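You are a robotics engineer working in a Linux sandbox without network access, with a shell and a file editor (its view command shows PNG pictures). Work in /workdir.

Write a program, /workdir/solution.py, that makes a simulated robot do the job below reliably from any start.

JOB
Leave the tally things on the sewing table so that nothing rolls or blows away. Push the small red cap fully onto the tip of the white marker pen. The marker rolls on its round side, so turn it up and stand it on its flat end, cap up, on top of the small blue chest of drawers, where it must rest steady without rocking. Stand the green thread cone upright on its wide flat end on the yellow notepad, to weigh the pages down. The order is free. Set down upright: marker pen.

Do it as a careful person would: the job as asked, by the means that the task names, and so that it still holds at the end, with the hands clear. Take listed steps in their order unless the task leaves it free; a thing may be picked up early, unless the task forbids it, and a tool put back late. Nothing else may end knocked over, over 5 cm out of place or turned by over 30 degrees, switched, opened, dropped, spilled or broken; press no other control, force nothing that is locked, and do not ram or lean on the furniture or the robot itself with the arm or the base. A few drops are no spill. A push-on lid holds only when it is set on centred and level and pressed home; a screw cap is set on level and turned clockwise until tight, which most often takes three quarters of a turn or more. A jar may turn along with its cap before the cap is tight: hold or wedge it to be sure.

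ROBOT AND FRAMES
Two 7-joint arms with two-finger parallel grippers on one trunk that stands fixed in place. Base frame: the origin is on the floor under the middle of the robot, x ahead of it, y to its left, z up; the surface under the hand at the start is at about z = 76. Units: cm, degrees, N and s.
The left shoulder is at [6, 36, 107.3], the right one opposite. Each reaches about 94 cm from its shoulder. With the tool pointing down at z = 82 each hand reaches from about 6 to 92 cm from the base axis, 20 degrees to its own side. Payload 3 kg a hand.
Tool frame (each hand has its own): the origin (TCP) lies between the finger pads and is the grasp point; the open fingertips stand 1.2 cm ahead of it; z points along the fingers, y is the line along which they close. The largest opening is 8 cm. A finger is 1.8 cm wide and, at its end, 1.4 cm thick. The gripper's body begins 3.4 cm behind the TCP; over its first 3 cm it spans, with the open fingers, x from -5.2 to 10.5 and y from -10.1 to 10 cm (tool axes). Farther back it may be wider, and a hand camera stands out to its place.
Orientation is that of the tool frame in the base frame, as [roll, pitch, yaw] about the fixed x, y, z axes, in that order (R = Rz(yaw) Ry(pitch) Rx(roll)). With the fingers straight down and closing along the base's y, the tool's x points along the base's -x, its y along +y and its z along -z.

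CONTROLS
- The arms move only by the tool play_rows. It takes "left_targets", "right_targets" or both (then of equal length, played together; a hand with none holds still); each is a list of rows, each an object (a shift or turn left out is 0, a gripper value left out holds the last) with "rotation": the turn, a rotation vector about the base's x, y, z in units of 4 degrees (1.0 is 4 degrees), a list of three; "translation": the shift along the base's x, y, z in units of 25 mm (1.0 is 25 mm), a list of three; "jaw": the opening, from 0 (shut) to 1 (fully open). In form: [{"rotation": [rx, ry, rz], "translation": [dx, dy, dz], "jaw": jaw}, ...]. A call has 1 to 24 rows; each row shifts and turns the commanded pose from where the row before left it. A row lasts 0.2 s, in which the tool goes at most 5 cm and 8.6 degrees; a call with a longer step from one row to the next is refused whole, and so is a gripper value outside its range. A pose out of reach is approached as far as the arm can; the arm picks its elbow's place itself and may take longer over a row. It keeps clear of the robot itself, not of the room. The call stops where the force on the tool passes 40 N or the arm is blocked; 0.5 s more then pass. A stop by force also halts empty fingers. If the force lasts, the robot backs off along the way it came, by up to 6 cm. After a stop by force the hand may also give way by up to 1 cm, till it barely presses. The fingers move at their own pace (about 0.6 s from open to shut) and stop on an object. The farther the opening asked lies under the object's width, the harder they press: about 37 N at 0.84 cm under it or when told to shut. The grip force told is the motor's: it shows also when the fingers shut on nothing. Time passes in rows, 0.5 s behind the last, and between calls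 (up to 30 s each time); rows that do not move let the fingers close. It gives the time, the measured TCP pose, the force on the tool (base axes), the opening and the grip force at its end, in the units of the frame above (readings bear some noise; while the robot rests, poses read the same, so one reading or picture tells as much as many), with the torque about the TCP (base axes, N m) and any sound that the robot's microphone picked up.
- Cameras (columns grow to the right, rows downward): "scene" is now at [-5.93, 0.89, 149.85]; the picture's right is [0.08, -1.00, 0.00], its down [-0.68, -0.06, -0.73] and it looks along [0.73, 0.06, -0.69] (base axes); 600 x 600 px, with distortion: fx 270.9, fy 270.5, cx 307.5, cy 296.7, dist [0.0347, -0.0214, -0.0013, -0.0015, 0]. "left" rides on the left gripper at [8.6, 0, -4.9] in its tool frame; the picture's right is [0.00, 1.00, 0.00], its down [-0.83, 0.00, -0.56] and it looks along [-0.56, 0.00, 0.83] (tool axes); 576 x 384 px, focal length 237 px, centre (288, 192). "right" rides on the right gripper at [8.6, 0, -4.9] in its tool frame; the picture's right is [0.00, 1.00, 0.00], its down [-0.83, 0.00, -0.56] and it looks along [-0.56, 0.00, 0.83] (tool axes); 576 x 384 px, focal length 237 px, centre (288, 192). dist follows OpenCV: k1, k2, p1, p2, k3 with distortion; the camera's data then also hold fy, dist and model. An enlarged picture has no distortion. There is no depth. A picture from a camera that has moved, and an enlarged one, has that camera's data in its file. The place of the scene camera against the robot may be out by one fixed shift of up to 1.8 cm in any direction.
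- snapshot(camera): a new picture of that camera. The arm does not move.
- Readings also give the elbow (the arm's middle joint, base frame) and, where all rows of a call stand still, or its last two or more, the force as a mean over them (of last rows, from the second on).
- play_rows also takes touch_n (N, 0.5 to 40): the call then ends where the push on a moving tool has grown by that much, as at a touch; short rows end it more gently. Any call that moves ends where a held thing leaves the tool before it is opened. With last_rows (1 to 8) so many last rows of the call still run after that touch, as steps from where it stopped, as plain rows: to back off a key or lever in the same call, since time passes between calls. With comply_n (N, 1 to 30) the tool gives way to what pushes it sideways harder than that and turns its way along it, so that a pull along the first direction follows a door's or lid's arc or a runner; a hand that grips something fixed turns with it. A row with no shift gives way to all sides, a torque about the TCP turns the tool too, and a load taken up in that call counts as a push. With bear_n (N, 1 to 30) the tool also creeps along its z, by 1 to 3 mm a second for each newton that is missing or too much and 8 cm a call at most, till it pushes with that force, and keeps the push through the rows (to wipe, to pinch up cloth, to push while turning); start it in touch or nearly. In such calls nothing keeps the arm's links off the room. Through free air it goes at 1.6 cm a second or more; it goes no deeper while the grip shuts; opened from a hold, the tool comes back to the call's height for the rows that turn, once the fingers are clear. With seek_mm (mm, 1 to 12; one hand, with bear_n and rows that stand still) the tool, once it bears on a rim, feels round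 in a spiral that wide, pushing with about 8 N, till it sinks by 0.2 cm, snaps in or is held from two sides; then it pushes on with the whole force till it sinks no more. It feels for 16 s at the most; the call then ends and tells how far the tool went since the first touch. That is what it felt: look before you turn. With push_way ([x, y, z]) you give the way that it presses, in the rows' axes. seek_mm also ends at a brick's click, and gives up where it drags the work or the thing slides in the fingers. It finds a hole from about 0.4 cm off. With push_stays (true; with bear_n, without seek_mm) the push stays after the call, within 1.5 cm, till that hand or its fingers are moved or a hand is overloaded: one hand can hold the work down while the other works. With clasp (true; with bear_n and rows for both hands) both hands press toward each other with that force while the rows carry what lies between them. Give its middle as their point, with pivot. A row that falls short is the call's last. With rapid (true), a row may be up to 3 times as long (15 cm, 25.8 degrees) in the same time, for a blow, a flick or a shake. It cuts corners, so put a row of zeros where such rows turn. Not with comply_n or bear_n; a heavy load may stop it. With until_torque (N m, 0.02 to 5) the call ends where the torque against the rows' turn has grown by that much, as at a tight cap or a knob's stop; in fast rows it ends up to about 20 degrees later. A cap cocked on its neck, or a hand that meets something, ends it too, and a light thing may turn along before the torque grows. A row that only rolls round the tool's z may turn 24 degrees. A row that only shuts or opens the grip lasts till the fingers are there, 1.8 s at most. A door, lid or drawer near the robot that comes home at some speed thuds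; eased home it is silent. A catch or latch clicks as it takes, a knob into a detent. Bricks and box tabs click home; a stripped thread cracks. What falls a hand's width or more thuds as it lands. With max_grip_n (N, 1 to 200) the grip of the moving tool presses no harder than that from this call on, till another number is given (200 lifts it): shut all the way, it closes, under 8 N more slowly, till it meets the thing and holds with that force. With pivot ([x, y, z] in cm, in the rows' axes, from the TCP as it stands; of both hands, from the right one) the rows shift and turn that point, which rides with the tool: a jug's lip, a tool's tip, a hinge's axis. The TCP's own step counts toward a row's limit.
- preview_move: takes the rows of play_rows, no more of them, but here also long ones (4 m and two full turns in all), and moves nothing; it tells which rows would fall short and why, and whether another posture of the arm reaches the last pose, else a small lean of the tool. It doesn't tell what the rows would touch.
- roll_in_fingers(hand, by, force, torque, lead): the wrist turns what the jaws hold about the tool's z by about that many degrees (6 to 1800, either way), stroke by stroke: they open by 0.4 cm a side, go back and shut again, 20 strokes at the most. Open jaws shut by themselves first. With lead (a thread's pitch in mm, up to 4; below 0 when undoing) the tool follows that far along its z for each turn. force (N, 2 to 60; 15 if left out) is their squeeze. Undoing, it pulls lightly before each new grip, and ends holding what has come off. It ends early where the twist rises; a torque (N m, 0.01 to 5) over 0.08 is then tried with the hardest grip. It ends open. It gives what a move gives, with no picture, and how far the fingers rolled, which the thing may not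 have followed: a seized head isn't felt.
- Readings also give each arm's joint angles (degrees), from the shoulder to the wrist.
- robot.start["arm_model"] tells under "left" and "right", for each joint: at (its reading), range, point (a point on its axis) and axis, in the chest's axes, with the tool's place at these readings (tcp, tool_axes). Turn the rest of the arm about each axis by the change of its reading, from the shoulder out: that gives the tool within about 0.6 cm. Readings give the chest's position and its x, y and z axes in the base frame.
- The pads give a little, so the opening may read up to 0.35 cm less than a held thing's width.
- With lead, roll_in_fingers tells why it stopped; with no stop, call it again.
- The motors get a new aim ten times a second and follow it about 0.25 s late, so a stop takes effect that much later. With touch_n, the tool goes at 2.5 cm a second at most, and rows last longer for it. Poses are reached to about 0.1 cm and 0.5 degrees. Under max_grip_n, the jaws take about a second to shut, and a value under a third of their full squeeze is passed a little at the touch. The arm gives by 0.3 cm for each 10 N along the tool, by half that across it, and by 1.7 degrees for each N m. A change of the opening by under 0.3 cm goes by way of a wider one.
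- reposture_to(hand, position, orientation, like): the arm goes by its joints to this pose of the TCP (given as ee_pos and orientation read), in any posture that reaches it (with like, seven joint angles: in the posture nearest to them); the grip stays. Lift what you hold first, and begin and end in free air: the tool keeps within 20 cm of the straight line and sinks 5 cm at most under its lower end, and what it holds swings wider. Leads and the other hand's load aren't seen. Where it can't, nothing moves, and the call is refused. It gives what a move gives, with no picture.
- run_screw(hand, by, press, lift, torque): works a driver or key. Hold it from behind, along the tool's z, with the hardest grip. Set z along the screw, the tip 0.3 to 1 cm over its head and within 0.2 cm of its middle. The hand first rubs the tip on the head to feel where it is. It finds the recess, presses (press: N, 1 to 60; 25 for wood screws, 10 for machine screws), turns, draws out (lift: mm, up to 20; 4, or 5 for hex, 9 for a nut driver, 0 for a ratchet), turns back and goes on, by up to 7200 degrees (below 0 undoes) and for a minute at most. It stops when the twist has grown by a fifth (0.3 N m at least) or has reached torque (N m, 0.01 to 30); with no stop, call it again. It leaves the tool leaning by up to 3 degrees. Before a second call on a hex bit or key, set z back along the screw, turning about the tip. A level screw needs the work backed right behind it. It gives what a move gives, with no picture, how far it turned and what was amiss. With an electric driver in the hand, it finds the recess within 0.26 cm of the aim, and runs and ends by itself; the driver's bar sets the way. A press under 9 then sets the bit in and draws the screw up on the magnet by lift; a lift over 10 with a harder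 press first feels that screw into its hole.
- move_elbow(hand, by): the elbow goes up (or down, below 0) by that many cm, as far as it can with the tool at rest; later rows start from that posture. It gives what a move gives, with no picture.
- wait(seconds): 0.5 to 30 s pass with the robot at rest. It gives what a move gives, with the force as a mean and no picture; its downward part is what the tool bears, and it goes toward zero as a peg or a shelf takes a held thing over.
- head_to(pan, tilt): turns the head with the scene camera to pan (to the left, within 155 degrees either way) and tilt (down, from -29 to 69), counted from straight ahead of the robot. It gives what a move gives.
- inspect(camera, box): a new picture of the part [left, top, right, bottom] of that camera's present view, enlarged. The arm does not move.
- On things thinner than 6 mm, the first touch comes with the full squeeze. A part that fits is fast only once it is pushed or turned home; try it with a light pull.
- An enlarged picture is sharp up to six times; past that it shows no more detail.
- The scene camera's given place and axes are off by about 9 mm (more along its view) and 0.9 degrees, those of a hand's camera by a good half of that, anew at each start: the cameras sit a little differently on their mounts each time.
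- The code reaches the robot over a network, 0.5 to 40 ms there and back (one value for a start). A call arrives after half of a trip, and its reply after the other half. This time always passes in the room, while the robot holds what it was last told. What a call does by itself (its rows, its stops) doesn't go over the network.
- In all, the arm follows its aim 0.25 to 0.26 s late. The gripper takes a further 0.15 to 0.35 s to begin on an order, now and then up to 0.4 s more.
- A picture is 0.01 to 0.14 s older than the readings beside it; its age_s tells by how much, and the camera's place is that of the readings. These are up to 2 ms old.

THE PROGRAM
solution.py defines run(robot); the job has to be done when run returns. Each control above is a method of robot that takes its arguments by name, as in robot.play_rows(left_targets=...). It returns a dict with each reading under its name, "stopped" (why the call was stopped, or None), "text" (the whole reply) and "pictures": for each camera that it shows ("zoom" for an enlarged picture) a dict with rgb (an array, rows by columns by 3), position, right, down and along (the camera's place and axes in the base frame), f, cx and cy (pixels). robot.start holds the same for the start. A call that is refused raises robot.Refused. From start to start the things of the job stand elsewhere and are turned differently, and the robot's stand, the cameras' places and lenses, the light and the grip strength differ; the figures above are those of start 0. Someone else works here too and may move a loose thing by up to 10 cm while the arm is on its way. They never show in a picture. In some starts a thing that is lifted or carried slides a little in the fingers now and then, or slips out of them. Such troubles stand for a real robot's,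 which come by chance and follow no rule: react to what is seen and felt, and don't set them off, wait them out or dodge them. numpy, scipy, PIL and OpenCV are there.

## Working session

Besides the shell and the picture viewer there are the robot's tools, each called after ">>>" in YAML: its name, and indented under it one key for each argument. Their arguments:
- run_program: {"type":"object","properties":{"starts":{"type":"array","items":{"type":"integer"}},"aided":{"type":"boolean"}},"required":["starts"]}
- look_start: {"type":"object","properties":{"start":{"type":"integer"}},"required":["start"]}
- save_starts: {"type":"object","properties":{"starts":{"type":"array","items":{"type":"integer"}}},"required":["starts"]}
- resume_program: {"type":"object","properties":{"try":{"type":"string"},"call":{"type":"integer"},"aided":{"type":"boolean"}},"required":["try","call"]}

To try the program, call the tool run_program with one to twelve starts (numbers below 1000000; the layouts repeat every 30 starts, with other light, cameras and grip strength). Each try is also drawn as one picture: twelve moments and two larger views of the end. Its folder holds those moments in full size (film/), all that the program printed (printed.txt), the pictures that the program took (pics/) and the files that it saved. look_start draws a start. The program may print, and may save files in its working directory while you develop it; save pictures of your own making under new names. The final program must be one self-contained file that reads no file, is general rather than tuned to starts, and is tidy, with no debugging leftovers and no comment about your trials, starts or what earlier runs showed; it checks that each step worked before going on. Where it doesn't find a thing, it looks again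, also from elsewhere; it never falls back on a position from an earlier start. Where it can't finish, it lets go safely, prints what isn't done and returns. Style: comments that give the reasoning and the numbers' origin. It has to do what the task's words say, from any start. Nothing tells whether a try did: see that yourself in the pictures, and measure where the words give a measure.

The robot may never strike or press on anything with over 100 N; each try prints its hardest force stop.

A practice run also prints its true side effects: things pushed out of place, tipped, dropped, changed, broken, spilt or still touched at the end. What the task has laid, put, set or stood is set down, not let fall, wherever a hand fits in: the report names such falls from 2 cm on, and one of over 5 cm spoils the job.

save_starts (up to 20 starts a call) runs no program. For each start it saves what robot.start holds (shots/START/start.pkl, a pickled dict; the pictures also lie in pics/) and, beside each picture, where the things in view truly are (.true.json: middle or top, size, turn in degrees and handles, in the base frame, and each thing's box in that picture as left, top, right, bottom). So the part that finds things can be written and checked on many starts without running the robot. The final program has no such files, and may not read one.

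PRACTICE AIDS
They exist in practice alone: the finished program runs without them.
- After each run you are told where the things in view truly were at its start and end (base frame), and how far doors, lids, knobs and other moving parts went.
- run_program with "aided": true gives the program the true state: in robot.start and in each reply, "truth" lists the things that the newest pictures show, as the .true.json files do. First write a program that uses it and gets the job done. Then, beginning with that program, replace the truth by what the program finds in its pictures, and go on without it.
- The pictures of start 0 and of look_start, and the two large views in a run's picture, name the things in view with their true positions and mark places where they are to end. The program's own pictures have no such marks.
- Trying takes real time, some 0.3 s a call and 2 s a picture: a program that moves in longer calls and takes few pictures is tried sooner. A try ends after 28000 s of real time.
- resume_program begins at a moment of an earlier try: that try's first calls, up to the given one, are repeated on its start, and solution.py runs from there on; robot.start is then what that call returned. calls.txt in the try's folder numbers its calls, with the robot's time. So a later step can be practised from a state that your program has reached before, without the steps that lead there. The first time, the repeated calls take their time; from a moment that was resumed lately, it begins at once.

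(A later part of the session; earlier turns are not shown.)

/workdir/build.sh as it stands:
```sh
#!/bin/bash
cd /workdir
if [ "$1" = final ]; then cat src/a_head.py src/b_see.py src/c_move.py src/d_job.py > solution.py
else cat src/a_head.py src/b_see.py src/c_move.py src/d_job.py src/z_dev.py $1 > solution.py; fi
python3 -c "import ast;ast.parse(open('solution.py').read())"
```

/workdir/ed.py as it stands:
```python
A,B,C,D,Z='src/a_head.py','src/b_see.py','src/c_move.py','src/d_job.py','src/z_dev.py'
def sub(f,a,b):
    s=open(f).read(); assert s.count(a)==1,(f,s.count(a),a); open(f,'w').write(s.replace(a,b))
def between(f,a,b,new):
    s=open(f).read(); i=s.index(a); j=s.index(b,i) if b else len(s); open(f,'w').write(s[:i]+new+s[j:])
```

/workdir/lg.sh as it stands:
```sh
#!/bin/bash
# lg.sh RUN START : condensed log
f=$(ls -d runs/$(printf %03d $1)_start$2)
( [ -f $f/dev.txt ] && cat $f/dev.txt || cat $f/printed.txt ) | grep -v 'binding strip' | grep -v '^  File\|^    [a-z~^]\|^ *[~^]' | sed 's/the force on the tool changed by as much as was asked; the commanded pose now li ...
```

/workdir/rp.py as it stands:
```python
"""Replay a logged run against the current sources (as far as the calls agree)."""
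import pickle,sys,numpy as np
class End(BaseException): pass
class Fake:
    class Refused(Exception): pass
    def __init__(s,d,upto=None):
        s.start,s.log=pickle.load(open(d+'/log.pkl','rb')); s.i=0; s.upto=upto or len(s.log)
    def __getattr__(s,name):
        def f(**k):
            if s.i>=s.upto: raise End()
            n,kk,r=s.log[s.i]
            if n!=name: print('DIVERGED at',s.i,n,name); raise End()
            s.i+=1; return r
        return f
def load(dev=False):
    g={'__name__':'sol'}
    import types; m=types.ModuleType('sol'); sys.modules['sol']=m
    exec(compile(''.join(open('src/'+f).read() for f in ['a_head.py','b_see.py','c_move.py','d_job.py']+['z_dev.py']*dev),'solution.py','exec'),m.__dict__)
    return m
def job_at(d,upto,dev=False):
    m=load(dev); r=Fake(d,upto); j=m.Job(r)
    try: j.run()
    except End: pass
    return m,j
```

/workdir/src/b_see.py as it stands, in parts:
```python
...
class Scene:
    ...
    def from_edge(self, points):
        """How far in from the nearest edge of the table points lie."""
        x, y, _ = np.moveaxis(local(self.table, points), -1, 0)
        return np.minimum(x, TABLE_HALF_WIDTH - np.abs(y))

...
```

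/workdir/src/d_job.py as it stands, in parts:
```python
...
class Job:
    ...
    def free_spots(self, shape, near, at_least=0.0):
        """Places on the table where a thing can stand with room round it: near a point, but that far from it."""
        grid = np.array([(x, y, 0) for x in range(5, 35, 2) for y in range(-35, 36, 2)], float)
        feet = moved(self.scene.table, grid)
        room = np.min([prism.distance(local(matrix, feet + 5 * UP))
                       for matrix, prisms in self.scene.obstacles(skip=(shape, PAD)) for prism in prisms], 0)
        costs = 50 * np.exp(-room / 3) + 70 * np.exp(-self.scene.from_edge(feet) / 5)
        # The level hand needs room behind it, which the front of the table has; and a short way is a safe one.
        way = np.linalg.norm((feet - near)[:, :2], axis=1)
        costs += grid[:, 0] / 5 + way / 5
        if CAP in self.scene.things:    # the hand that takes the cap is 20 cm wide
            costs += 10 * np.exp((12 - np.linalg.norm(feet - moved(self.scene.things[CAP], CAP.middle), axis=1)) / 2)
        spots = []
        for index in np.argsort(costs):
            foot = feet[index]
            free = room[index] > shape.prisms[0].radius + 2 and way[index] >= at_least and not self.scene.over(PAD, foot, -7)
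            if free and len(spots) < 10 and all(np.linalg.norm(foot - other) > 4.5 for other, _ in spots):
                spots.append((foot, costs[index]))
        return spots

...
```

```bash
cd /workdir && cat > /tmp/e9.py <<'EOF'
from ed import *
sub(D,"70 * np.exp(-self.scene.from_edge(feet) / 5)","70 * np.exp(-self.scene.from_edge(feet) / 4)")
sub(D,"costs += grid[:, 0] / 5 + way / 5","costs += grid[:, 0] / 3 + way / 6 + (way / 8) ** 2")
EOF
PYTHONPATH=. python3 /tmp/e9.py && ./build.sh && export OMP_NUM_THREADS=1 && (python3 t_plan.py $(seq 0 2 29) > /tmp/p0.txt 2>&1 & python3 t_plan.py $(seq 1 2 29) > /tmp/p1.txt 2>&1; wait; cat /tmp/p0.txt /tmp/p1.txt | sort -n | cut -c1-420)
```

```text
0 r[58,-30,-45,45]c1 r[77,-28,-105,45]c2 r[57,-20,0,0]c2 l[60,25,34,-18]c1 l[59,29,105,72]c8 l[58,15,60,0]c1 ~6,8/6,11/7,17 l[59,28,60,0]c11 l[59,28,60,0]c11 ~11,14/11,26/7,26 l[79,28,0,0]c8 l[54,31,0,0]c0 [] 27s
1 r[58,-31,-45,45]c1 r[82,-22,-105,45]c2 r[61,-29,0,0]c0 l[60,30,34,-18]c1 l[67,32,90,72]c8 l[58,21,-75,-12]c1 ~8,8/10,11/9,17 l[67,31,-45,-12]c11 l[67,31,-45,-12]c11 ~15,14/15,26/26,26 l[78,13,-15,-12]c8 l[60,33,0,0]c0 [] 27s
2 r[64,-47,-75,60]c1 r[94,-33,-150,60]c3 r[56,-36,0,0]c0 l[65,25,34,-18]c0 ~9,8/10,8/10,8 l[74,25,105,72]c8 l[62,16,-60,-12]c0 ~13,5/13,17/11,17 l[74,24,-45,-12]c11 l[74,24,-45,-12]c11 ~17,14/17,26/24,26 l[81,5,-30,-12]c9 l[51,18,0,0]c0 [] 27s
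3 r[63,-29,-45,45]c1 r[78,-18,-90,45]c2 r[60,-18,0,0]c0 l[60,35,34,-18]c1 l[59,39,90,72]c8 l[56,22,-120,30]c0 ~6,8/6,11/7,17 l[59,38,-60,30]c11 l[60,37,-60,30]c11 ~13,14/13,26/20,26 l[79,25,-165,30]c8 l[47,28,0,0]c1 [] 25s
4 r[57,-21,-75,45]c1 r[75,-29,-120,45]c2 r[53,-21,0,0]c0 l[60,30,34,-18]c1 l[59,34,90,72]c8 l[57,17,-105,30]c1 ~6,8/6,11/7,17 l[59,33,-60,30]c11 l[60,32,-60,30]c11 ~14,14/14,26/19,26 l[82,21,-180,30]c8 l[56,28,0,0]c0 [] 25s
5 r[62,-28,-75,60]c1 r[86,-33,-120,60]c2 r[53,-26,0,0]c0 l[62,26,58,-5]c1 l[67,27,105,85]c8 l[55,20,120,60]c2 ~6,18/10,18/9,18 l[67,26,120,60]c11 l[65,29,120,60]c5 ~14,15/14,27/18,27 l[70,8,105,60]c8 l[56,19,0,0]c0 [] 18s
6 r[65,-38,-60,45]c1 r[87,-32,-120,45]c2 r[62,-25,0,0]c1 l[64,24,34,-18]c0 l[64,29,90,72]c8 l[62,16,-60,-12]c0 ~6,8/6,11/7,17 l[64,28,-30,-12]c11 l[64,28,-30,-12]c11 ~13,14/13,26/25,26 l[83,10,-15,-12]c9 l[49,23,0,0]c0 [] 21s
7 r[57,-28,-75,60]c1 r[77,-36,-120,60]c2 r[60,-29,0,0]c0 l[59,29,105,72]c8 l[58,11,-90,30]c1 ~6,8/6,11/7,17 l[59,28,-45,30]c11 l[60,27,-45,30]c11 ~11,14/11,26/8,26 l[80,27,-165,30]c8 l[61,24,0,0]c0 [] 21s
8 r[62,-26,-45,45]c1 r[78,-22,-90,45]c2 r[58,-14,0,0]c2 l[60,30,22,-12]c1 ~9,9/9,9/8,9 l[67,32,105,78]c8 l[57,21,-60,-12]c1 ~6,17/10,17/9,17 l[67,31,-45,-12]c11 l[67,31,-45,-12]c11 ~14,14/14,26/24,26 l[76,13,-30,-12]c7 l[52,25,0,0]c0 [] 27s
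9 r[66,-30,-60,45]c1 r[84,-24,-105,45]c2 r[49,-21,0,0]c0 l[65,30,34,-18]c0 l[72,32,105,72]c8 l[61,17,-120,30]c0 ~8,8/10,11/9,17 l[72,31,-150,30]c11 l[71,31,-150,30]c11 ~14,14/14,26/25,26 l[85,15,-180,30]c8 l[51,21,0,0]c0 [] 22s
10 r[64,-27,-60,60]c1 r[91,-25,-135,60]c2 r[57,-25,0,0]c0 l[65,30,34,-18]c0 ~9,8/10,8/10,8 l[74,30,105,72]c8 l[62,21,-60,-12]c0 ~9,5/9,17/11,17 l[74,29,-60,-12]c11 l[74,29,-60,-12]c11 ~16,14/16,26/27,26 l[84,12,-15,-12]c9 l[49,24,0,0]c0 [] 30s
11 r[57,-37,-75,60]c1 r[87,-19,-120,60]c2 r[49,-19,0,0]c0 l[59,36,10,-25]c12 l[67,37,105,65]c8 l[56,29,120,45]c2 ~6,17/10,17/9,17 l[67,36,105,45]c11 l[67,38,105,45]c10 ~14,14/14,26/22,26 l[74,19,105,45]c8 l[57,29,0,0]c0 [] 30s
12 r[61,-24,-45,45]c1 r[76,-23,-90,45]c2 r[52,-18,0,0]c0 l[60,35,34,-12]c1 l[59,39,90,78]c8 l[58,25,60,0]c0 ~6,8/6,11/7,17 l[59,38,75,0]c11 l[59,38,75,0]c11 ~12,14/12,26/10,26 l[81,35,0,0]c8 l[58,35,0,0]c0 [] 27s
13 r[60,-34,-45,45]c1 r[82,-23,-105,45]c2 r[58,-25,0,0]c0 l[60,30,34,-18]c1 l[59,34,90,72]c8 l[57,21,-60,-12]c1 ~6,8/6,11/7,17 l[59,33,-75,-12]c11 l[59,33,-75,-12]c11 ~12,14/12,26/25,26 l[77,15,-30,-12]c8 l[57,30,0,0]c0 [] 28s
14 l#1[18,69,91,-5]c26 ~9,5/10,6/10,8 l[24,73,120,85]c8 l[18,62,150,60]c9 ~6,18/11,18/11,18 l[25,73,105,60]c12 l[24,76,105,60]c6 ~16,15/16,27/19,27 l[39,62,105,60]c9 l#2[7,78,0,0]c21 l[60,17,-75,75]c17 l[52,22,-165,75]c5 l[76,43,-135,75]c5 l#2[7,78,0,0]c20 [] 31s
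15 r[64,-19,-60,45]c1 r[81,-16,-105,45]c2 r[56,-19,0,0]c0 l[65,35,34,-18]c0 l[70,37,105,72]c8 l[61,22,-120,30]c0 ~8,8/10,11/9,17 l[70,36,-150,30]c11 l[69,35,-150,30]c11 ~12,14/12,26/18,26 l[86,27,-180,30]c8 l[50,28,0,0]c1 [] 28s
16 r[66,-36,-60,45]c1 r[84,-19,-105,45]c2 r[61,-21,0,0]c0 l[65,30,34,-18]c0 l[64,34,90,72]c8 l[62,17,-105,30]c0 ~6,8/6,11/7,17 l[64,33,-90,30]c11 l[64,32,-90,30]c11 ~14,14/14,26/17,26 l[87,23,-180,30]c8 l[63,26,0,0]c0 [] 27s
17 r[71,-38,-90,60]c1 r[93,-29,-135,60]c3 r[54,-19,0,0]c1 l[60,30,34,-18]c1 l[67,32,90,72]c8 l[58,20,-60,0]c0 ~13,5/13,17/9,17 l[67,31,-45,0]c11 l[67,31,-45,0]c11 ~15,14/15,26/25,26 l[77,11,-15,0]c8 l[54,22,0,0]c0 [] 31s
18 r[61,-32,-60,45]c1 r[79,-21,-105,45]c2 r[48,-23,0,0]c0 l[60,30,34,-18]c1 l[65,32,90,72]c8 l[57,17,-105,30]c0 ~8,8/10,11/9,17 l[65,31,-75,30]c11 l[65,30,-75,30]c11 ~13,14/13,26/22,26 l[82,18,-180,30]c8 l[58,30,0,0]c0 [] 28s
19 r[58,-26,-75,45]c1 r[78,-32,-120,45]c2 r[45,-24,0,0]c1 l[59,26,10,-25]c5 l[59,29,75,72]c8 l[53,14,-165,45]c1 ~6,5/6,17/7,17 l[59,28,-90,45]c11 l[59,26,-90,45]c10 ~11,14/11,26/20,26 l[72,8,-195,45]c8 l[47,24,0,0]c1 [] 26s
20 r[59,-18,-60,60]c1 r[92,-22,-135,60]c3 r[59,-17,0,0]c0 l[60,35,34,-18]c1 ~9,8/10,8/10,8 l[69,35,105,72]c8 l[57,23,-120,15]c0 ~9,8/12,11/11,17 l[69,34,-105,15]c11 l[69,34,-105,15]c11 ~17,14/17,26/27,26 l[79,15,-180,15]c8 l[49,33,0,0]c2 [] 22s
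21 r[61,-39,-75,45]c1 r[81,-26,-105,45]c2 r[48,-25,0,0]c1 l[60,30,34,-18]c1 l[67,32,90,72]c8 l[58,21,-75,-12]c1 ~8,8/10,11/9,17 l[67,31,-45,-12]c11 l[67,31,-45,-12]c11 ~15,14/15,26/27,26 l[79,12,-15,-12]c8 l[55,18,0,0]c0 [] 26s
22 r[60,-32,-60,60]c1 r[96,-30,-150,60]c7 r[57,-20,0,0]c1 l[59,34,75,65]c8 l[53,20,-180,45]c2 ~6,8/6,11/7,17 l[59,33,-165,45]c12 l[57,33,-165,45]c11 ~13,14/13,26/19,26 l[71,13,-180,45]c7 l[60,31,0,0]c0 [] 25s
23 r[65,-36,-75,45]c1 r[86,-34,-120,45]c2 r[53,-30,0,0]c0 l[65,25,34,-18]c0 l[72,27,105,72]c8 l[63,16,-75,-12]c0 ~8,8/10,11/9,17 l[72,26,-45,-12]c11 l[72,26,-45,-12]c11 ~15,14/15,26/25,26 l[82,8,-15,-12]c9 l[55,16,0,0]c0 [] 26s
24 r[60,-38,-45,45]c1 r[77,-25,-90,45]c2 r[62,-22,0,0]c0 l[60,30,34,-18]c1 l[59,34,90,72]c8 l[57,17,-105,30]c0 ~6,8/6,11/7,17 l[59,33,-60,30]c11 l[60,32,-60,30]c11 ~14,14/14,26/16,26 l[81,24,-180,30]c8 l[62,26,0,0]c0 [] 27s
25 r[65,-33,-60,45]c1 r[83,-26,-105,45]c2 r[53,-22,0,0]c0 l[65,30,34,-18]c0 l[64,34,105,72]c8 l[62,17,-105,30]c0 ~6,8/6,11/7,17 l[64,33,-120,30]c11 l[63,32,-120,30]c11 ~12,14/12,26/11,26 l[85,29,-165,30]c8 l[49,23,0,0]c0 [] 27s
26 r[62,-15,-90,60]c1 r[82,-23,-120,60]c2 r[64,-20,0,0]c0 l[65,35,34,-18]c0 ~9,8/10,8/10,8 l[74,35,105,72]c8 l[62,26,-60,-12]c0 ~9,5/9,17/11,17 l[74,34,-45,-12]c11 l[74,34,-45,-12]c11 ~16,14/16,26/26,26 l[84,16,-15,-12]c8 l[57,33,0,0]c0 [] 29s
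27 r[64,-19,-75,45]c1 r[80,-20,-105,45]c2 r[63,-20,0,0]c1 l[59,29,34,-18]c1 l[59,34,90,72]c8 l[56,17,-120,30]c0 ~6,8/6,11/7,17 l[59,33,-135,30]c11 l[58,32,-135,30]c12 ~13,14/13,26/14,26 l[78,26,-165,30]c7 l[54,37,0,0]c0 [] 24s
28 r[58,-37,-60,45]c1 r[73,-26,-90,45]c2 r[51,-20,0,0]c0 l[59,29,34,-18]c1 ~8,11/9,11/8,11 l[67,32,90,72]c8 l[56,17,-120,30]c0 ~6,17/10,17/9,17 l[67,31,60,30]c11 l[68,32,60,30]c11 ~14,14/14,26/25,26 l[77,15,-180,30]c8 l[46,25,0,0]c0 [] 30s
29 r[59,-42,-75,60]c1 r[89,-32,-135,60]c2 r[57,-21,0,0]c11 l[60,25,34,-18]c0 l[59,29,75,72]c8 l[56,12,-120,30]c3 ~6,8/6,11/7,17 l[59,28,-45,30]c11 l[60,27,-45,30]c11 ~13,14/13,26/17,26 l[80,18,-165,30]c8 l[53,17,0,0]c0 [] 25s
```

>>> run_program:
  starts: [22,23,24,25,26,27]
  aided: true

```text
start 22: the program ran to its end; ended at 184 s after 111 calls; force stops 0; side effects: none; picture: runs/020_start22/film.png
truly, at the start (base frame, cm): marker pen middle [61.9, 30.9, 76.9], turned 124.0 degrees; small parts chest middle [71.1, 12.9, 82.1], turned 165.0 degrees; green thread cone middle [57.4, -26.6, 82.0], turned 175.0 degrees; tally pad middle [96.3, -30.5, 76.4], turned 89.0 degrees; marker cap middle [58.0, 19.8, 78.3], turned 180.0 degrees; upper parts drawer middle [70.4, 13.1, 83.7], slid to 0.0 (shut 0.0, open 11.0); red thread cone middle [73.5, -4.0, 89.0], turned 180.0 degrees; handwheel middle [88.3, 19.5, 96.2], turned to 0.0 degrees (shut 0.0, open 360.0); lower parts drawer middle [70.4, 13.1, 77.9], slid to 0.0 (shut 0.0, open 11.0); bobbin winder latch middle [93.3, 16.9, 102.0], turned to -35.0 degrees (shut -35.0, open 10.0); stitch length dial middle [96.5, 25.6, 92.8], turned to -15.0 degrees (shut -105.0, open 105.0); reverse lever middle [96.3, 26.0, 86.8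], turned to -0.0 degrees (shut 0.0, open 25.0)
truly, at the end (base frame, cm): marker pen middle [71.0, 13.3, 94.3], turned -168.0 degrees; small parts chest middle [71.1, 12.9, 82.1], turned 165.0 degrees; green thread cone middle [89.5, -30.7, 82.8], turned 100.0 degrees; tally pad middle [96.3, -30.5, 76.4], turned 89.0 degrees; marker cap middle [71.0, 13.1, 99.3], turned 179.0 degrees; upper parts drawer middle [70.4, 13.1, 83.7], slid to 0.0 (shut 0.0, open 11.0); handwheel middle [88.3, 19.5, 96.2], turned to 0.0 degrees (shut 0.0, open 360.0); red thread cone middle [73.5, -4.0, 89.0], turned 180.0 degrees; lower parts drawer middle [70.4, 13.1, 77.9], slid to 0.0 (shut 0.0, open 11.0); bobbin winder latch middle [93.3, 16.9, 102.0], turned to -35.0 degrees (shut -35.0, open 10.0); stitch length dial middle [96.5, 25.6, 92.8], turned to -15.0 degrees (shut -105.0, open 105.0); bobbin winder spindle middle [96.5, 17.4, 101.4], turned to 0.0 degrees (shut 0.0, open 360.0); reverse lever middle [96.3, 26.0, 86.8], turned to -0.0 degrees (shut 0.0, open 25.0)
truly, parts that move: upper parts drawer slides from 0 (shut) to 110 (open) mm: 0 at the start, 0 to 0 on the way, 0 at the end; handwheel turns from 0 (shut) to 360 (open) degrees: 0 at the start, 0 to 0 on the way, 0 at the end; lower parts drawer slides from 0 (shut) to 110 (open) mm: 0 at the start, 0 to 0 on the way, 0 at the end; bobbin winder latch turns from -35 (shut) to 10 (open) degrees: -35 at the start, -35 to -35 on the way, -35 at the end; stitch length dial turns from -105 (shut) to 105 (open) degrees: -15 at the start, -15 to -15 on the way, -15 at the end; reverse lever turns from 0 (shut) to 25 (open) degrees: -0 at the start, -0 to -0 on the way, -0 at the end; bobbin winder spindle turns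 from 0 (shut) to 360 (open) degrees: 0 at the start, 0 to 0 on the way, 0 at the end
Done.

start 23: the program ran to its end; ended at 221 s after 129 calls; force stops 0; side effects: none; picture: runs/020_start23/film.png
truly, at the start (base frame, cm): marker pen middle [66.8, 25.9, 76.9], turned 124.0 degrees; small parts chest middle [82.0, 7.5, 82.1], turned -53.0 degrees; green thread cone middle [64.0, -31.4, 82.0], turned 23.0 degrees; tally pad middle [85.9, -34.0, 76.4], turned 87.0 degrees; marker cap middle [63.0, 14.8, 78.3], turned -180.0 degrees; red thread cone middle [78.5, -9.0, 89.0], turned -180.0 degrees; handwheel middle [93.3, 14.5, 96.2], turned to 0.0 degrees (shut 0.0, open 360.0)
truly, at the end (base frame, cm): marker pen middle [82.0, 6.9, 94.3], turned 111.0 degrees; small parts chest middle [82.0, 7.5, 82.1], turned -53.0 degrees; green thread cone middle [86.7, -34.2, 82.8], turned -22.0 degrees; tally pad middle [85.9, -34.0, 76.4], turned 87.0 degrees; marker cap middle [82.2, 6.8, 99.3], turned -126.0 degrees; upper parts drawer middle [82.4, 6.9, 83.7], slid to 0.0 (shut 0.0, open 11.0); red thread cone middle [78.5, -9.0, 89.0], turned -180.0 degrees; handwheel middle [93.3, 14.5, 96.2], turned to 0.0 degrees (shut 0.0, open 360.0)
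truly, parts that move: handwheel turns from 0 (shut) to 360 (open) degrees: 0 at the start, 0 to 0 on the way, 0 at the end; lower parts drawer slides from 0 (shut) to 110 (open) mm: 0 at the start, 0 to 0 on the way, 0 at the end; upper parts drawer slides from 0 (shut) to 110 (open) mm: 0 at the start, 0 to 0 on the way, 0 at the end; reverse lever turns from 0 (shut) to 25 (open) degrees: -0 at the start, -0 to -0 on the way, -0 at the end; stitch length dial turns from -105 (shut) to 105 (open) degrees: -15 at the start, -15 to -15 on the way, -15 at the end; power switch turns from -40 (shut) to 40 (open) degrees: 40 at the start, 40 to 40 on the way, 40 at the end; speed dial turns from -90 (shut) to 90 (open) degrees: 0 at the start, 0 to 0 on the way, 0 at the end
Setback: the marker pen has been moved.
Done.
#34 MOVED marker pen [66.8, 25.9, 76.9] 124.0 -> [65.0, 22.9, 76.9] -52.0 tilt 90 t=64.6
#36 MOVED marker pen [65.0, 22.9, 76.9] -52.0 -> [63.7, 21.3, 76.9] -49.0 tilt 90 t=66.1

start 24: the program ran to its end; ended at 201 s after 116 calls; force stops 0; side effects: none; picture: runs/020_start24/film.png
truly, at the start (base frame, cm): marker pen middle [61.9, 30.9, 76.9], turned 124.0 degrees; small parts chest middle [81.3, 24.4, 82.1], turned 153.0 degrees; green thread cone middle [57.0, -34.8, 82.0], turned -105.0 degrees; tally pad middle [77.0, -24.8, 76.4], turned -16.0 degrees; red thread cone middle [73.5, -4.0, 89.0], turned 180.0 degrees; handwheel middle [88.3, 19.5, 96.2], turned to 0.0 degrees (shut 0.0, open 360.0); marker cap middle [58.0, 19.8, 78.3], turned 180.0 degrees; upper parts drawer middle [80.7, 24.7, 83.7], slid to 0.0 (shut 0.0, open 11.0); bobbin winder latch middle [93.3, 16.9, 102.0], turned to -35.0 degrees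 (shut -35.0, open 10.0); lower parts drawer middle [80.7, 24.7, 77.9], slid to 0.0 (shut 0.0, open 11.0); stitch length dial middle [96.5, 25.6, 92.8], turned to -15.0 degrees (shut -105.0, open 105.0); reverse lever middle [96.3, 26.0, 86.8], turned to -0.0 degrees (shut 0.0, open 25.0)
truly, at the end (base frame, cm): marker pen middle [81.5, 24.4, 94.3], turned 119.0 degrees; small parts chest middle [81.3, 24.4, 82.1], turned 153.0 degrees; green thread cone middle [76.6, -25.5, 82.8], turned -151.0 degrees; tally pad middle [77.0, -24.8, 76.4], turned -16.0 degrees; marker cap middle [81.3, 24.4, 99.3], turned 108.0 degrees; handwheel middle [88.3, 19.5, 96.2], turned to 0.0 degrees (shut 0.0, open 360.0); red thread cone middle [73.5, -4.0, 89.0], turned 180.0 degrees; upper parts drawer middle [80.7, 24.7, 83.7], slid to 0.0 (shut 0.0, open 11.0); bobbin winder latch middle [93.3, 16.9, 102.0], turned to -35.0 degrees (shut -35.0, open 10.0); bobbin winder spindle middle [96.5, 17.4, 101.4], turned to 0.0 degrees (shut 0.0, open 360.0); lower parts drawer middle [80.7, 24.7, 77.9], slid to 0.0 (shut 0.0, open 11.0); stitch length dial middle [96.5, 25.6, 92.8], turned to -15.0 degrees (shut -105.0, open 105.0); reverse lever middle [96.3, 26.0, 86.8], turned to -0.0 degrees (shut 0.0, open 25.0)
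truly, parts that move: handwheel turns from 0 (shut) to 360 (open) degrees: 0 at the start, 0 to 0 on the way, 0 at the end; upper parts drawer slides from 0 (shut) to 110 (open) mm: 0 at the start, 0 to 0 on the way, 0 at the end; bobbin winder latch turns from -35 (shut) to 10 (open) degrees: -35 at the start, -35 to -35 on the way, -35 at the end; lower parts drawer slides from 0 (shut) to 110 (open) mm: 0 at the start, 0 to 0 on the way, 0 at the end; stitch length dial turns from -105 (shut) to 105 (open) degrees: -15 at the start, -15 to -15 on the way, -15 at the end; reverse lever turns from 0 (shut) to 25 (open) degrees: -0 at the start, -0 to -0 on the way, -0 at the end; bobbin winder spindle turns from 0 (shut) to 360 (open) degrees: 0 at the start, 0 to 0 on the way, 0 at the end; power switch turns from -40 (shut) to 40 (open) degrees: 40 at the start, 40 to 40 on the way, 40 at the end
Done.

start 25: the program ran to its end; ended at 185 s after 107 calls; force stops 0; side effects: none; picture: runs/020_start25/film.png
truly, at the start (base frame, cm): marker pen middle [66.8, 30.9, 76.9], turned 124.0 degrees; small parts chest middle [85.1, 29.2, 82.1], turned -170.0 degrees; green thread cone middle [62.2, -28.8, 82.0], turned -103.0 degrees; tally pad middle [83.0, -26.0, 76.4], turned -90.0 degrees; marker cap middle [63.0, 19.8, 78.3], turned -180.0 degrees; red thread cone middle [78.5, -4.0, 89.0], turned -180.0 degrees
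truly, at the end (base frame, cm): marker pen middle [85.5, 29.4, 94.3], turned 166.0 degrees; small parts chest middle [85.1, 29.2, 82.1], turned -170.0 degrees; green thread cone middle [81.6, -26.2, 82.8], turned -148.0 degrees; tally pad middle [83.0, -26.0, 76.4], turned -90.0 degrees; red thread cone middle [78.5, -4.0, 89.0], turned -180.0 degrees; marker cap middle [85.3, 29.3, 99.3], turned 110.0 degrees
truly, parts that move: upper parts drawer slides from 0 (shut) to 110 (open) mm: 0 at the start, 0 to 0 on the way, 0 at the end; lower parts drawer slides from 0 (shut) to 110 (open) mm: 0 at the start, 0 to 0 on the way, 0 at the end; handwheel turns from 0 (shut) to 360 (open) degrees: 0 at the start, 0 to 0 on the way, 0 at the end; reverse lever turns from 0 (shut) to 25 (open) degrees: -0 at the start, -0 to -0 on the way, -0 at the end; stitch length dial turns from -105 (shut) to 105 (open) degrees: -15 at the start, -15 to -15 on the way, -15 at the end; power switch turns from -40 (shut) to 40 (open) degrees: 40 at the start, 40 to 40 on the way, 40 at the end
Done.

start 26: the program ran to its end; ended at 197 s after 114 calls; force stops 0; side effects: none; picture: runs/020_start26/film.png
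truly, at the start (base frame, cm): marker pen middle [66.8, 35.9, 76.9], turned 124.0 degrees; small parts chest middle [83.5, 15.7, 82.1], turned 98.0 degrees; green thread cone middle [61.6, -9.2, 82.0], turned 38.0 degrees; tally pad middle [82.2, -23.4, 76.4], turned -174.0 degrees; red thread cone middle [78.5, 1.0, 89.0], turned -180.0 degrees; marker cap middle [63.0, 24.8, 78.3], turned -180.0 degrees; handwheel middle [93.3, 24.5, 96.2], turned to 0.0 degrees (shut 0.0, open 360.0); upper parts drawer middle [83.4, 16.4, 83.7], slid to 0.0 (shut 0.0, open 11.0); bobbin winder latch middle [98.3, 21.9, 102.0], turned to -35.0 degrees (shut -35.0, open 10.0); lower parts drawer middle [83.4, 16.4, 77.9], slid to 0.0 (shut 0.0, open 11.0)
truly, at the end (base frame, cm): marker pen middle [83.6, 16.2, 94.3], turned -91.0 degrees; small parts chest middle [83.5, 15.7, 82.1], turned 98.0 degrees; green thread cone middle [82.2, -22.4, 82.8], turned 6.0 degrees; tally pad middle [82.2, -23.4, 76.4], turned -174.0 degrees; red thread cone middle [78.5, 1.0, 89.0], turned -180.0 degrees; marker cap middle [83.8, 16.1, 99.3], turned -126.0 degrees; handwheel middle [93.3, 24.5, 96.2], turned to 0.0 degrees (shut 0.0, open 360.0); upper parts drawer middle [83.4, 16.4, 83.7], slid to 0.0 (shut 0.0, open 11.0); bobbin winder latch middle [98.3, 21.9, 102.0], turned to -35.0 degrees (shut -35.0, open 10.0)
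truly, parts that move: handwheel turns from 0 (shut) to 360 (open) degrees: 0 at the start, 0 to 0 on the way, 0 at the end; upper parts drawer slides from 0 (shut) to 110 (open) mm: 0 at the start, 0 to 0 on the way, 0 at the end; bobbin winder latch turns from -35 (shut) to 10 (open) degrees: -35 at the start, -35 to -35 on the way, -35 at the end; lower parts drawer slides from 0 (shut) to 110 (open) mm: 0 at the start, 0 to 0 on the way, 0 at the end; reverse lever turns from 0 (shut) to 25 (open) degrees: -0 at the start, -0 to -0 on the way, -0 at the end; stitch length dial turns from -105 (shut) to 105 (open) degrees: -15 at the start, -15 to -15 on the way, -15 at the end; power switch turns from -40 (shut) to 40 (open) degrees: 40 at the start, 40 to 40 on the way, 40 at the end; speed dial turns from -90 (shut) to 90 (open) degrees: 0 at the start, 0 to 0 on the way, 0 at the end
Done.
#3 MOVED green thread cone [61.6, -9.2, 82.0] 38.0 -> [62.9, -15.1, 82.0] 36.0 tilt 0 t=14.9

start 27: the program ran to its end; ended at 191 s after 114 calls; force stops 0; side effects: none; picture: runs/020_start27/film.png
truly, at the start (base frame, cm): marker pen middle [61.9, 30.9, 76.9], turned 124.0 degrees; small parts chest middle [78.4, 25.6, 82.1], turned -90.0 degrees; green thread cone middle [62.3, -14.0, 82.0], turned -26.0 degrees; tally pad middle [79.9, -20.4, 76.4], turned 3.0 degrees; red thread cone middle [73.5, -4.0, 89.0], turned 180.0 degrees; marker cap middle [58.0, 19.8, 78.3], turned 180.0 degrees; upper parts drawer middle [78.4, 24.8, 83.7], slid to 0.0 (shut 0.0, open 11.0); handwheel middle [88.3, 19.5, 96.2], turned to 0.0 degrees (shut 0.0, open 360.0); speed dial middle [93.9, 23.5, 103.7], turned to 0.0 degrees (shut -90.0, open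 90.0); spare presser foot middle [75.2, 23.6, 78.1], turned -90.0 degrees; lower parts drawer middle [78.4, 24.8, 77.9], slid to 0.0 (shut 0.0, open 11.0)
truly, at the end (base frame, cm): marker pen middle [78.6, 26.0, 94.3], turned -143.0 degrees; small parts chest middle [78.4, 25.6, 82.1], turned -90.0 degrees; green thread cone middle [79.8, -21.6, 82.8], turned -55.0 degrees; tally pad middle [79.9, -20.4, 76.4], turned 3.0 degrees; red thread cone middle [73.5, -4.0, 89.0], turned 180.0 degrees; marker cap middle [78.6, 25.8, 99.3], turned -177.0 degrees; upper parts drawer middle [78.4, 24.8, 83.7], slid to 0.0 (shut 0.0, open 11.0); handwheel middle [88.3, 19.5, 96.2], turned to 0.0 degrees (shut 0.0, open 360.0); speed dial middle [93.9, 23.5, 103.7], turned to 0.0 degrees (shut -90.0, open 90.0)
truly, parts that move: upper parts drawer slides from 0 (shut) to 110 (open) mm: 0 at the start, 0 to 0 on the way, 0 at the end; handwheel turns from 0 (shut) to 360 (open) degrees: 0 at the start, 0 to 0 on the way, 0 at the end; speed dial turns from -90 (shut) to 90 (open) degrees: 0 at the start, 0 to 0 on the way, 0 at the end; lower parts drawer slides from 0 (shut) to 110 (open) mm: 0 at the start, 0 to 0 on the way, 0 at the end; bobbin winder latch turns from -35 (shut) to 10 (open) degrees: -35 at the start, -35 to -35 on the way, -35 at the end; bobbin winder spindle turns from 0 (shut) to 360 (open) degrees: 0 at the start, 0 to 0 on the way, 0 at the end; reverse lever turns from 0 (shut) to 25 (open) degrees: -0 at the start, -0 to -0 on the way, -0 at the end; stitch length dial turns from -105 (shut) to 105 (open) degrees: -15 at the start, -15 to -15 on the way, -15 at the end
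Done.
```

```bash
cd /workdir && ./lg.sh 20 23 170 | sed -n 14,50p
```

```text
 #20 check_hold 0.7s green cone along 9.25 off [-0.07 0. -0.07] ang 44.5 0.1 clipy 1.00 open 5.17 [0.04 0.03 0.1 ] tilt 0.1/0 at [86.8, -34.0, 86.8]
 #21 look 0.2s right chest [-0.07 -0.06] | notep [0.99 0.] | cap [-0.14 0.05 0.05] | marke [-0.1 0.01]L
 #23 STOP stopped in row 16 (right hand): TOUCH []
 #27 look 0.5s right chest [-0.07 -0.06] | notep [0.99 0.] | cap [-0.14 0.05 0.05] | marke [-0.1 0.01]L | green [-0. 0.06]
 #28 focus 0.3s green cone True [0.01 0.05] tilt 0.0/0 at [86.7, -34.2, 82.8]
#28 set_down 2.3s 
#29 travel 0.3s right #0 [ 53.39 -30.29 114.05 0. 0.] q [ 6 -15 1 125 0 70 7] t=51.8
#30 look 0.7s right chest [-0.07 -0.06] | notep [0.99 0.] | cap [-0.14 0.05 0.05] | marke [-0.1 0.01]L | green [0.01 0.05]
 #30 plan 3.7s left marker pen [(34, -18), (34, -18), (34, -12), (34, -12), (22, -18), (34, -25)]
 #31 travel 0.1s left #0 [ 65.16 24.86 91. 34.42 0. -18. ] q [ 17 18 -6 124 -24 28 67] t=58.4
 #32 look 0.2s left chest [-0.07 -0.06] | notep [0.99 0.] | cap [-0.14 0.05 0.05] | marke [-0.1 0.01]L | green [0.01 0.05]
 #33 focus 0.4s marker pen True [-0.06 -0.07] tilt 90.0/90 at [66.8, 25.9, 76.9]
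 #33 plan 4.0s left marker pen [(35, -18), (35, -18), (35, -12), (23, -18), (35, -12), (35, -25)]
 #34 MOVED marker pen [66.8, 25.9, 76.9] 124.0 -> [65.0, 22.9, 76.9] -52.0 tilt 90 t=64.6
 #34 travel 0.1s left #0 [ 65.2 24.78 84.28 34.51 0. -18. ] q [ 18 26 -8 123 -27 20 71] t=64.6
 #35 focus 0.4s marker pen False n/a
 #36 MOVED marker pen [65.0, 22.9, 76.9] -52.0 -> [63.7, 21.3, 76.9] -49.0 tilt 90 t=66.1
>> Setback: the marker pen has been moved.
#37 recover 0.0s 
 #38 travel 0.2s left #0 [ 70.84 29.29 103. 0. 0. 15. ] q [-3 30 11 80 -4 85 8] t=69.1
 #41 look 1.5s left chest [-0.07 -0.06] | notep [0.99 0.] | cap [-0.14 0.05 0.05] | green [0.01 0.05] | marke [-0.12 -0.05]L
#41 peer 1.7s 
 #41 plan 4.2s left marker pen [(41, -12), (41, -18), (53, -18), (41, -18), (41, -25), (53, -12)]
 #42 travel 0.1s left #0 [ 62.7 20.49 91. 40.69 0. -12. ] q [ 14 18 3 123 -20 34 73] t=77.1
 #43 look 0.3s left chest [-0.07 -0.06] | notep [0.99 0.] | cap [-0.14 0.05 0.05] | green [0.01 0.05] | marke [-0.12 -0.05]L
 #44 focus 0.5s marker pen True [-0.01 0.04] tilt 90.0/90 at [63.7, 21.3, 76.9]
 #44 plan 4.6s left marker pen [(41, -12), (41, -18), (53, -18), (41, -18), (41, -25), (53, -12)]
 #45 travel 0.0s left #0 [ 62.81 20.59 84.41 40.79 0. -12. ] q [ 15 25 1 123 -23 27 76] t=84.0
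 #46 focus 0.4s marker pen True [-0.05 -0.07] tilt 90.0/90 at [63.7, 21.3, 76.9]
 #48 focus 0.3s marker pen True [-0.07 -0.06] tilt 90.0/90 at [63.7, 21.3, 76.9]
 #52 check_hold 0.1s marker pen along 5.94 off [0.13 0.03 0.61] ang 77.8 -0.0 clipy -0.01 open 1.62 [-0.07 0.02 -0.04] tilt 89.8/90 at [63.8, 21.1, 79.4]
#52 take 10.7s 
 #59 travel 0.2s left #0 [ 72.12 26.36 84.44 105. -0.04 77.8 ] q [-39 55 38 101 66 54 39] t=100.6
 #60 check_hold 0.1s marker pen along 5.91 off [0.14 0.03 0.61] ang 77.4 -0.1 clipy -0.00 open 1.62 [ 0.05 -0.09 0.06] tilt 0.3/0 at [72.1, 25.8, 84.6]
 #61 look 0.2s left chest [ 0.12 -0.37] | notep [0.99 0.] | cap [-0.14 0.05 0.05] | green [0.01 0.05]
 #63 STOP stopped in row 15 (left hand): TOUCH []
 #67 look 0.3s left chest [ 0.12 -0.37] | notep [0.99 0.] | cap [-0.14 0.05 0.05] | green [0.01 0.05] | marke [ 0.15 -0.05]
```

>>> run_program:
  starts: [28,29,5,11,14]
  aided: true

```text
start 28: the program ran to its end; ended at 243 s after 131 calls; force stops 0; side effects: none; picture: runs/021_start28/film.png
truly, at the start (base frame, cm): marker pen middle [61.9, 30.9, 76.9], turned 124.0 degrees; small parts chest middle [77.3, 14.7, 82.1], turned -88.0 degrees; green thread cone middle [55.8, -32.6, 82.0], turned -38.0 degrees; tally pad middle [73.4, -26.1, 76.4], turned -176.0 degrees; red thread cone middle [73.5, -4.0, 89.0], turned 180.0 degrees; marker cap middle [58.0, 19.8, 78.3], turned 180.0 degrees; upper parts drawer middle [77.3, 13.9, 83.7], slid to 0.0 (shut 0.0, open 11.0)
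truly, at the end (base frame, cm): marker pen middle [78.0, 14.4, 94.3], turned -28.0 degrees; small parts chest middle [77.3, 14.7, 82.1], turned -88.0 degrees; green thread cone middle [73.6, -24.7, 82.8], turned -68.0 degrees; tally pad middle [73.4, -26.1, 76.4], turned -176.0 degrees; red thread cone middle [73.5, -4.0, 89.0], turned 180.0 degrees; marker cap middle [77.9, 14.3, 99.3], turned 117.0 degrees
truly, parts that move: upper parts drawer slides from 0 (shut) to 110 (open) mm: 0 at the start, 0 to 0 on the way, 0 at the end; lower parts drawer slides from 0 (shut) to 110 (open) mm: 0 at the start, 0 to 0 on the way, -0 at the end; handwheel turns from 0 (shut) to 360 (open) degrees: 0 at the start, 0 to 0 on the way, 0 at the end; reverse lever turns from 0 (shut) to 25 (open) degrees: -0 at the start, -0 to -0 on the way, -0 at the end; stitch length dial turns from -105 (shut) to 105 (open) degrees: -15 at the start, -15 to -15 on the way, -15 at the end; bobbin winder latch turns from -35 (shut) to 10 (open) degrees: -35 at the start, -35 to -35 on the way, -35 at the end; power switch turns from -40 (shut) to 40 (open) degrees: 40 at the start, 40 to 40 on the way, 40 at the end
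Setback: the marker pen has been moved.
Done.
#37 MOVED marker pen [61.9, 30.9, 76.9] 124.0 -> [71.2, 34.6, 76.9] -60.0 tilt 90 t=69.7

start 29: the program ran to its end; ended at 193 s after 107 calls; force stops 0; side effects: none; picture: runs/021_start29/film.png
truly, at the start (base frame, cm): marker pen middle [61.9, 25.9, 76.9], turned 124.0 degrees; small parts chest middle [80.5, 18.0, 82.1], turned -85.0 degrees; green thread cone middle [57.0, -36.2, 82.0], turned 29.0 degrees; tally pad middle [89.4, -31.9, 76.4], turned -6.0 degrees; marker cap middle [58.0, 14.8, 78.3], turned 180.0 degrees; red thread cone middle [73.5, -9.0, 89.0], turned 180.0 degrees; upper parts drawer middle [80.6, 17.2, 83.7], slid to 0.0 (shut 0.0, open 11.0); handwheel middle [88.3, 14.5, 96.2], turned to 0.0 degrees (shut 0.0, open 360.0); lower parts drawer middle [80.6, 17.2, 77.9], slid to 0.0 (shut 0.0, open 11.0); bobbin winder latch middle [93.3, 11.9, 102.0], turned to -35.0 degrees (shut -35.0, open 10.0)
truly, at the end (base frame, cm): marker pen middle [80.8, 18.0, 94.3], turned 100.0 degrees; small parts chest middle [80.5, 18.0, 82.1], turned -85.0 degrees; green thread cone middle [88.9, -33.0, 82.8], turned -13.0 degrees; tally pad middle [89.4, -31.9, 76.4], turned -6.0 degrees; marker cap middle [80.6, 17.9, 99.3], turned 129.0 degrees; red thread cone middle [73.5, -9.0, 89.0], turned 180.0 degrees; upper parts drawer middle [80.6, 17.2, 83.7], slid to 0.0 (shut 0.0, open 11.0); handwheel middle [88.3, 14.5, 96.2], turned to 0.0 degrees (shut 0.0, open 360.0); lower parts drawer middle [80.6, 17.2, 77.9], slid to 0.0 (shut 0.0, open 11.0); bobbin winder latch middle [93.3, 11.9, 102.0], turned to -35.0 degrees (shut -35.0, open 10.0)
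truly, parts that move: upper parts drawer slides from 0 (shut) to 110 (open) mm: 0 at the start, 0 to 0 on the way, 0 at the end; handwheel turns from 0 (shut) to 360 (open) degrees: 0 at the start, 0 to 0 on the way, 0 at the end; lower parts drawer slides from 0 (shut) to 110 (open) mm: 0 at the start, 0 to 0 on the way, 0 at the end; bobbin winder latch turns from -35 (shut) to 10 (open) degrees: -35 at the start, -35 to -35 on the way, -35 at the end; reverse lever turns from 0 (shut) to 25 (open) degrees: -0 at the start, -0 to -0 on the way, -0 at the end; stitch length dial turns from -105 (shut) to 105 (open) degrees: -15 at the start, -15 to -15 on the way, -15 at the end
Setback: the green cone is no longer in the fingers.
Done.
#3 MOVED green thread cone [57.0, -36.2, 82.0] 29.0 -> [58.3, -36.1, 82.0] 29.0 tilt 0 t=14.4
#5 MOVED green thread cone [58.4, -36.0, 82.0] 29.0 -> [66.6, -35.0, 82.0] 30.0 tilt 0 t=None
#23 SLIP green cone by [-3.68  0.61  2.29] z [88.9, -33.0, 82.8] tilt 0 open 5.01 F 0.1 t=46.4
#24 SLIP green cone by [-0.54 -0.76 -0.75] z [88.9, -33.0, 82.8] tilt 0 open 0.02 F 29.8 t=47.6

start 5: the program ran to its end; ended at 205 s after 128 calls; force stops 0; side effects: none; picture: runs/021_start5/film.png
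truly, at the start (base frame, cm): marker pen middle [61.8, 25.9, 76.9], turned 124.0 degrees; small parts chest middle [70.5, 8.1, 82.1], turned -1.0 degrees; green thread cone middle [60.0, -22.6, 82.0], turned -90.0 degrees; tally pad middle [85.7, -32.7, 76.4], turned 71.0 degrees; marker cap middle [58.0, 14.8, 78.3], turned -180.0 degrees; red thread cone middle [73.5, -9.0, 89.0], turned -180.0 degrees; handwheel middle [88.3, 14.5, 96.2], turned to 0.0 degrees (shut 0.0, open 360.0); bobbin winder latch middle [93.3, 11.9, 102.0], turned to -35.0 degrees (shut -35.0, open 10.0); stitch length dial middle [96.5, 20.7, 92.8], turned to -15.0 degrees (shut -105.0, open 105.0); reverse lever middle [96.2, 21.1, 86.8], turned to -0.0 degrees (shut 0.0, open 25.0)
truly, at the end (base frame, cm): marker pen middle [70.6, 7.9, 94.3], turned -137.0 degrees; small parts chest middle [70.5, 8.1, 82.1], turned -1.0 degrees; green thread cone middle [86.8, -33.1, 82.8], turned -150.0 degrees; tally pad middle [85.7, -32.7, 76.4], turned 71.0 degrees; marker cap middle [70.6, 7.7, 99.3], turned 153.0 degrees; red thread cone middle [73.5, -9.0, 89.0], turned -180.0 degrees; handwheel middle [88.3, 14.5, 96.2], turned to 0.0 degrees (shut 0.0, open 360.0); bobbin winder latch middle [93.3, 11.9, 102.0], turned to -35.0 degrees (shut -35.0, open 10.0); stitch length dial middle [96.5, 20.7, 92.8], turned to -15.0 degrees (shut -105.0, open 105.0)
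truly, parts that move: handwheel turns from 0 (shut) to 360 (open) degrees: 0 at the start, 0 to 0 on the way, 0 at the end; bobbin winder latch turns from -35 (shut) to 10 (open) degrees: -35 at the start, -35 to -35 on the way, -35 at the end; stitch length dial turns from -105 (shut) to 105 (open) degrees: -15 at the start, -15 to -15 on the way, -15 at the end; reverse lever turns from 0 (shut) to 25 (open) degrees: -0 at the start, -0 to -0 on the way, -0 at the end; lower parts drawer slides from 0 (shut) to 110 (open) mm: 0 at the start, 0 to 0 on the way, 0 at the end; upper parts drawer slides from 0 (shut) to 110 (open) mm: 0 at the start, 0 to 0 on the way, 0 at the end
Setback: the left hand cannot bring the marker pen to its place.
Done.
#72 SLIP marker pen by [-1.98 -0.02  0.18] z [68.5, 25.9, 82.2] tilt 0 open 1.66 F 24.0 t=113.0

start 11: the program ran to its end; ended at 201 s after 113 calls; force stops 0; side effects: none; picture: runs/021_start11/film.png
truly, at the start (base frame, cm): marker pen middle [61.9, 35.9, 76.9], turned 124.0 degrees; small parts chest middle [74.0, 19.0, 82.1], turned 180.0 degrees; green thread cone middle [55.8, -31.6, 82.0], turned -108.0 degrees; tally pad middle [86.9, -19.5, 76.4], turned -79.0 degrees; marker cap middle [58.0, 24.8, 78.3], turned 180.0 degrees; upper parts drawer middle [73.3, 19.0, 83.7], slid to 0.0 (shut 0.0, open 11.0); lower parts drawer middle [73.3, 19.0, 77.9], slid to 0.0 (shut 0.0, open 11.0); handwheel middle [88.3, 24.5, 96.2], turned to 0.0 degrees (shut 0.0, open 360.0); red thread cone middle [73.5, 1.0, 89.0], turned 180.0 degrees; bobbin winder latch middle [93.3, 21.9, 102.0], turned to -35.0 degrees (shut -35.0, open 10.0); stitch length dial middle [96.5, 30.6, 92.8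], turned to -15.0 degrees (shut -105.0, open 105.0); reverse lever middle [96.3, 31.0, 86.8], turned to -0.0 degrees (shut 0.0, open 25.0)
truly, at the end (base frame, cm): marker pen middle [74.0, 19.1, 94.3], turned 126.0 degrees; small parts chest middle [74.0, 19.0, 82.1], turned 180.0 degrees; green thread cone middle [85.5, -19.8, 82.8], turned -152.0 degrees; tally pad middle [86.9, -19.5, 76.4], turned -79.0 degrees; marker cap middle [73.9, 19.0, 99.3], turned 161.0 degrees; upper parts drawer middle [73.3, 19.0, 83.7], slid to 0.0 (shut 0.0, open 11.0); handwheel middle [88.3, 24.5, 96.2], turned to 0.0 degrees (shut 0.0, open 360.0); lower parts drawer middle [73.3, 19.0, 77.9], slid to 0.0 (shut 0.0, open 11.0); red thread cone middle [73.5, 1.0, 89.0], turned 180.0 degrees; bobbin winder latch middle [93.3, 21.9, 102.0], turned to -35.0 degrees (shut -35.0, open 10.0); stitch length dial middle [96.5, 30.6, 92.8], turned to -15.0 degrees (shut -105.0, open 105.0); reverse lever middle [96.3, 31.0, 86.8], turned to -0.0 degrees (shut 0.0, open 25.0)
truly, parts that move: upper parts drawer slides from 0 (shut) to 110 (open) mm: 0 at the start, 0 to 0 on the way, 0 at the end; lower parts drawer slides from 0 (shut) to 110 (open) mm: 0 at the start, 0 to 0 on the way, 0 at the end; handwheel turns from 0 (shut) to 360 (open) degrees: 0 at the start, 0 to 0 on the way, 0 at the end; bobbin winder latch turns from -35 (shut) to 10 (open) degrees: -35 at the start, -35 to -35 on the way, -35 at the end; stitch length dial turns from -105 (shut) to 105 (open) degrees: -15 at the start, -15 to -15 on the way, -15 at the end; reverse lever turns from 0 (shut) to 25 (open) degrees: -0 at the start, -0 to -0 on the way, -0 at the end; power switch turns from -40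 (shut) to 40 (open) degrees: 40 at the start, 40 to 40 on the way, 40 at the end
Done.
#4 MOVED green thread cone [55.8, -31.6, 82.0] -108.0 -> [59.7, -29.7, 82.0] -107.0 tilt 0 t=18.3
#6 MOVED green thread cone [60.0, -29.6, 82.0] -107.0 -> [61.9, -28.7, 82.0] -107.0 tilt 0 t=None

start 14: the program ran to its end; ended at 228 s after 119 calls; force stops 0; side effects: none; picture: runs/021_start14/film.png
truly, at the start (base frame, cm): marker pen middle [18.3, 69.1, 76.9], turned 169.0 degrees; small parts chest middle [38.7, 61.9, 82.1], turned -128.0 degrees; green thread cone middle [58.3, 23.3, 82.0], turned -122.0 degrees; tally pad middle [76.5, 42.9, 76.4], turned -21.0 degrees; marker cap middle [23.5, 58.6, 78.3], turned -135.0 degrees; handwheel middle [45.1, 79.7, 96.2], turned to 0.0 degrees (shut 0.0, open 360.0); upper parts drawer middle [38.2, 61.3, 83.7], slid to 0.0 (shut 0.0, open 11.0); stitch length dial middle [46.6, 89.9, 92.8], turned to -15.0 degrees (shut -105.0, open 105.0); power switch middle [23.8, 87.2, 68.2], turned to 40.0 degrees (shut -40.0, open 40.0)
truly, at the end (base frame, cm): marker pen middle [38.7, 61.9, 94.3], turned -67.0 degrees; small parts chest middle [38.7, 61.9, 82.1], turned -128.0 degrees; green thread cone middle [75.6, 42.4, 82.8], turned -57.0 degrees; tally pad middle [76.5, 42.9, 76.4], turned -21.0 degrees
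truly, parts that move: handwheel turns from 0 (shut) to 360 (open) degrees: 0 at the start, 0 to 0 on the way, 0 at the end; upper parts drawer slides from 0 (shut) to 110 (open) mm: 0 at the start, 0 to 0 on the way, 0 at the end; stitch length dial turns from -105 (shut) to 105 (open) degrees: -15 at the start, -15 to -15 on the way, -15 at the end; power switch turns from -40 (shut) to 40 (open) degrees: 40 at the start, 40 to 40 on the way, 40 at the end; lower parts drawer slides from 0 (shut) to 110 (open) mm: 0 at the start, 0 to 0 on the way, 0 at the end; reverse lever turns from 0 (shut) to 25 (open) degrees: -0 at the start, -0 to -0 on the way, -0 at the end
Done.
#78 MOVED marker pen [38.7, 61.7, 96.4] -68.0 -> [38.7, 61.9, 94.3] -67.0 tilt 0 t=None
#84 MOVED green thread cone [58.3, 23.3, 82.0] -122.0 -> [61.7, 20.5, 82.0] -118.0 tilt 0 t=153.4
```

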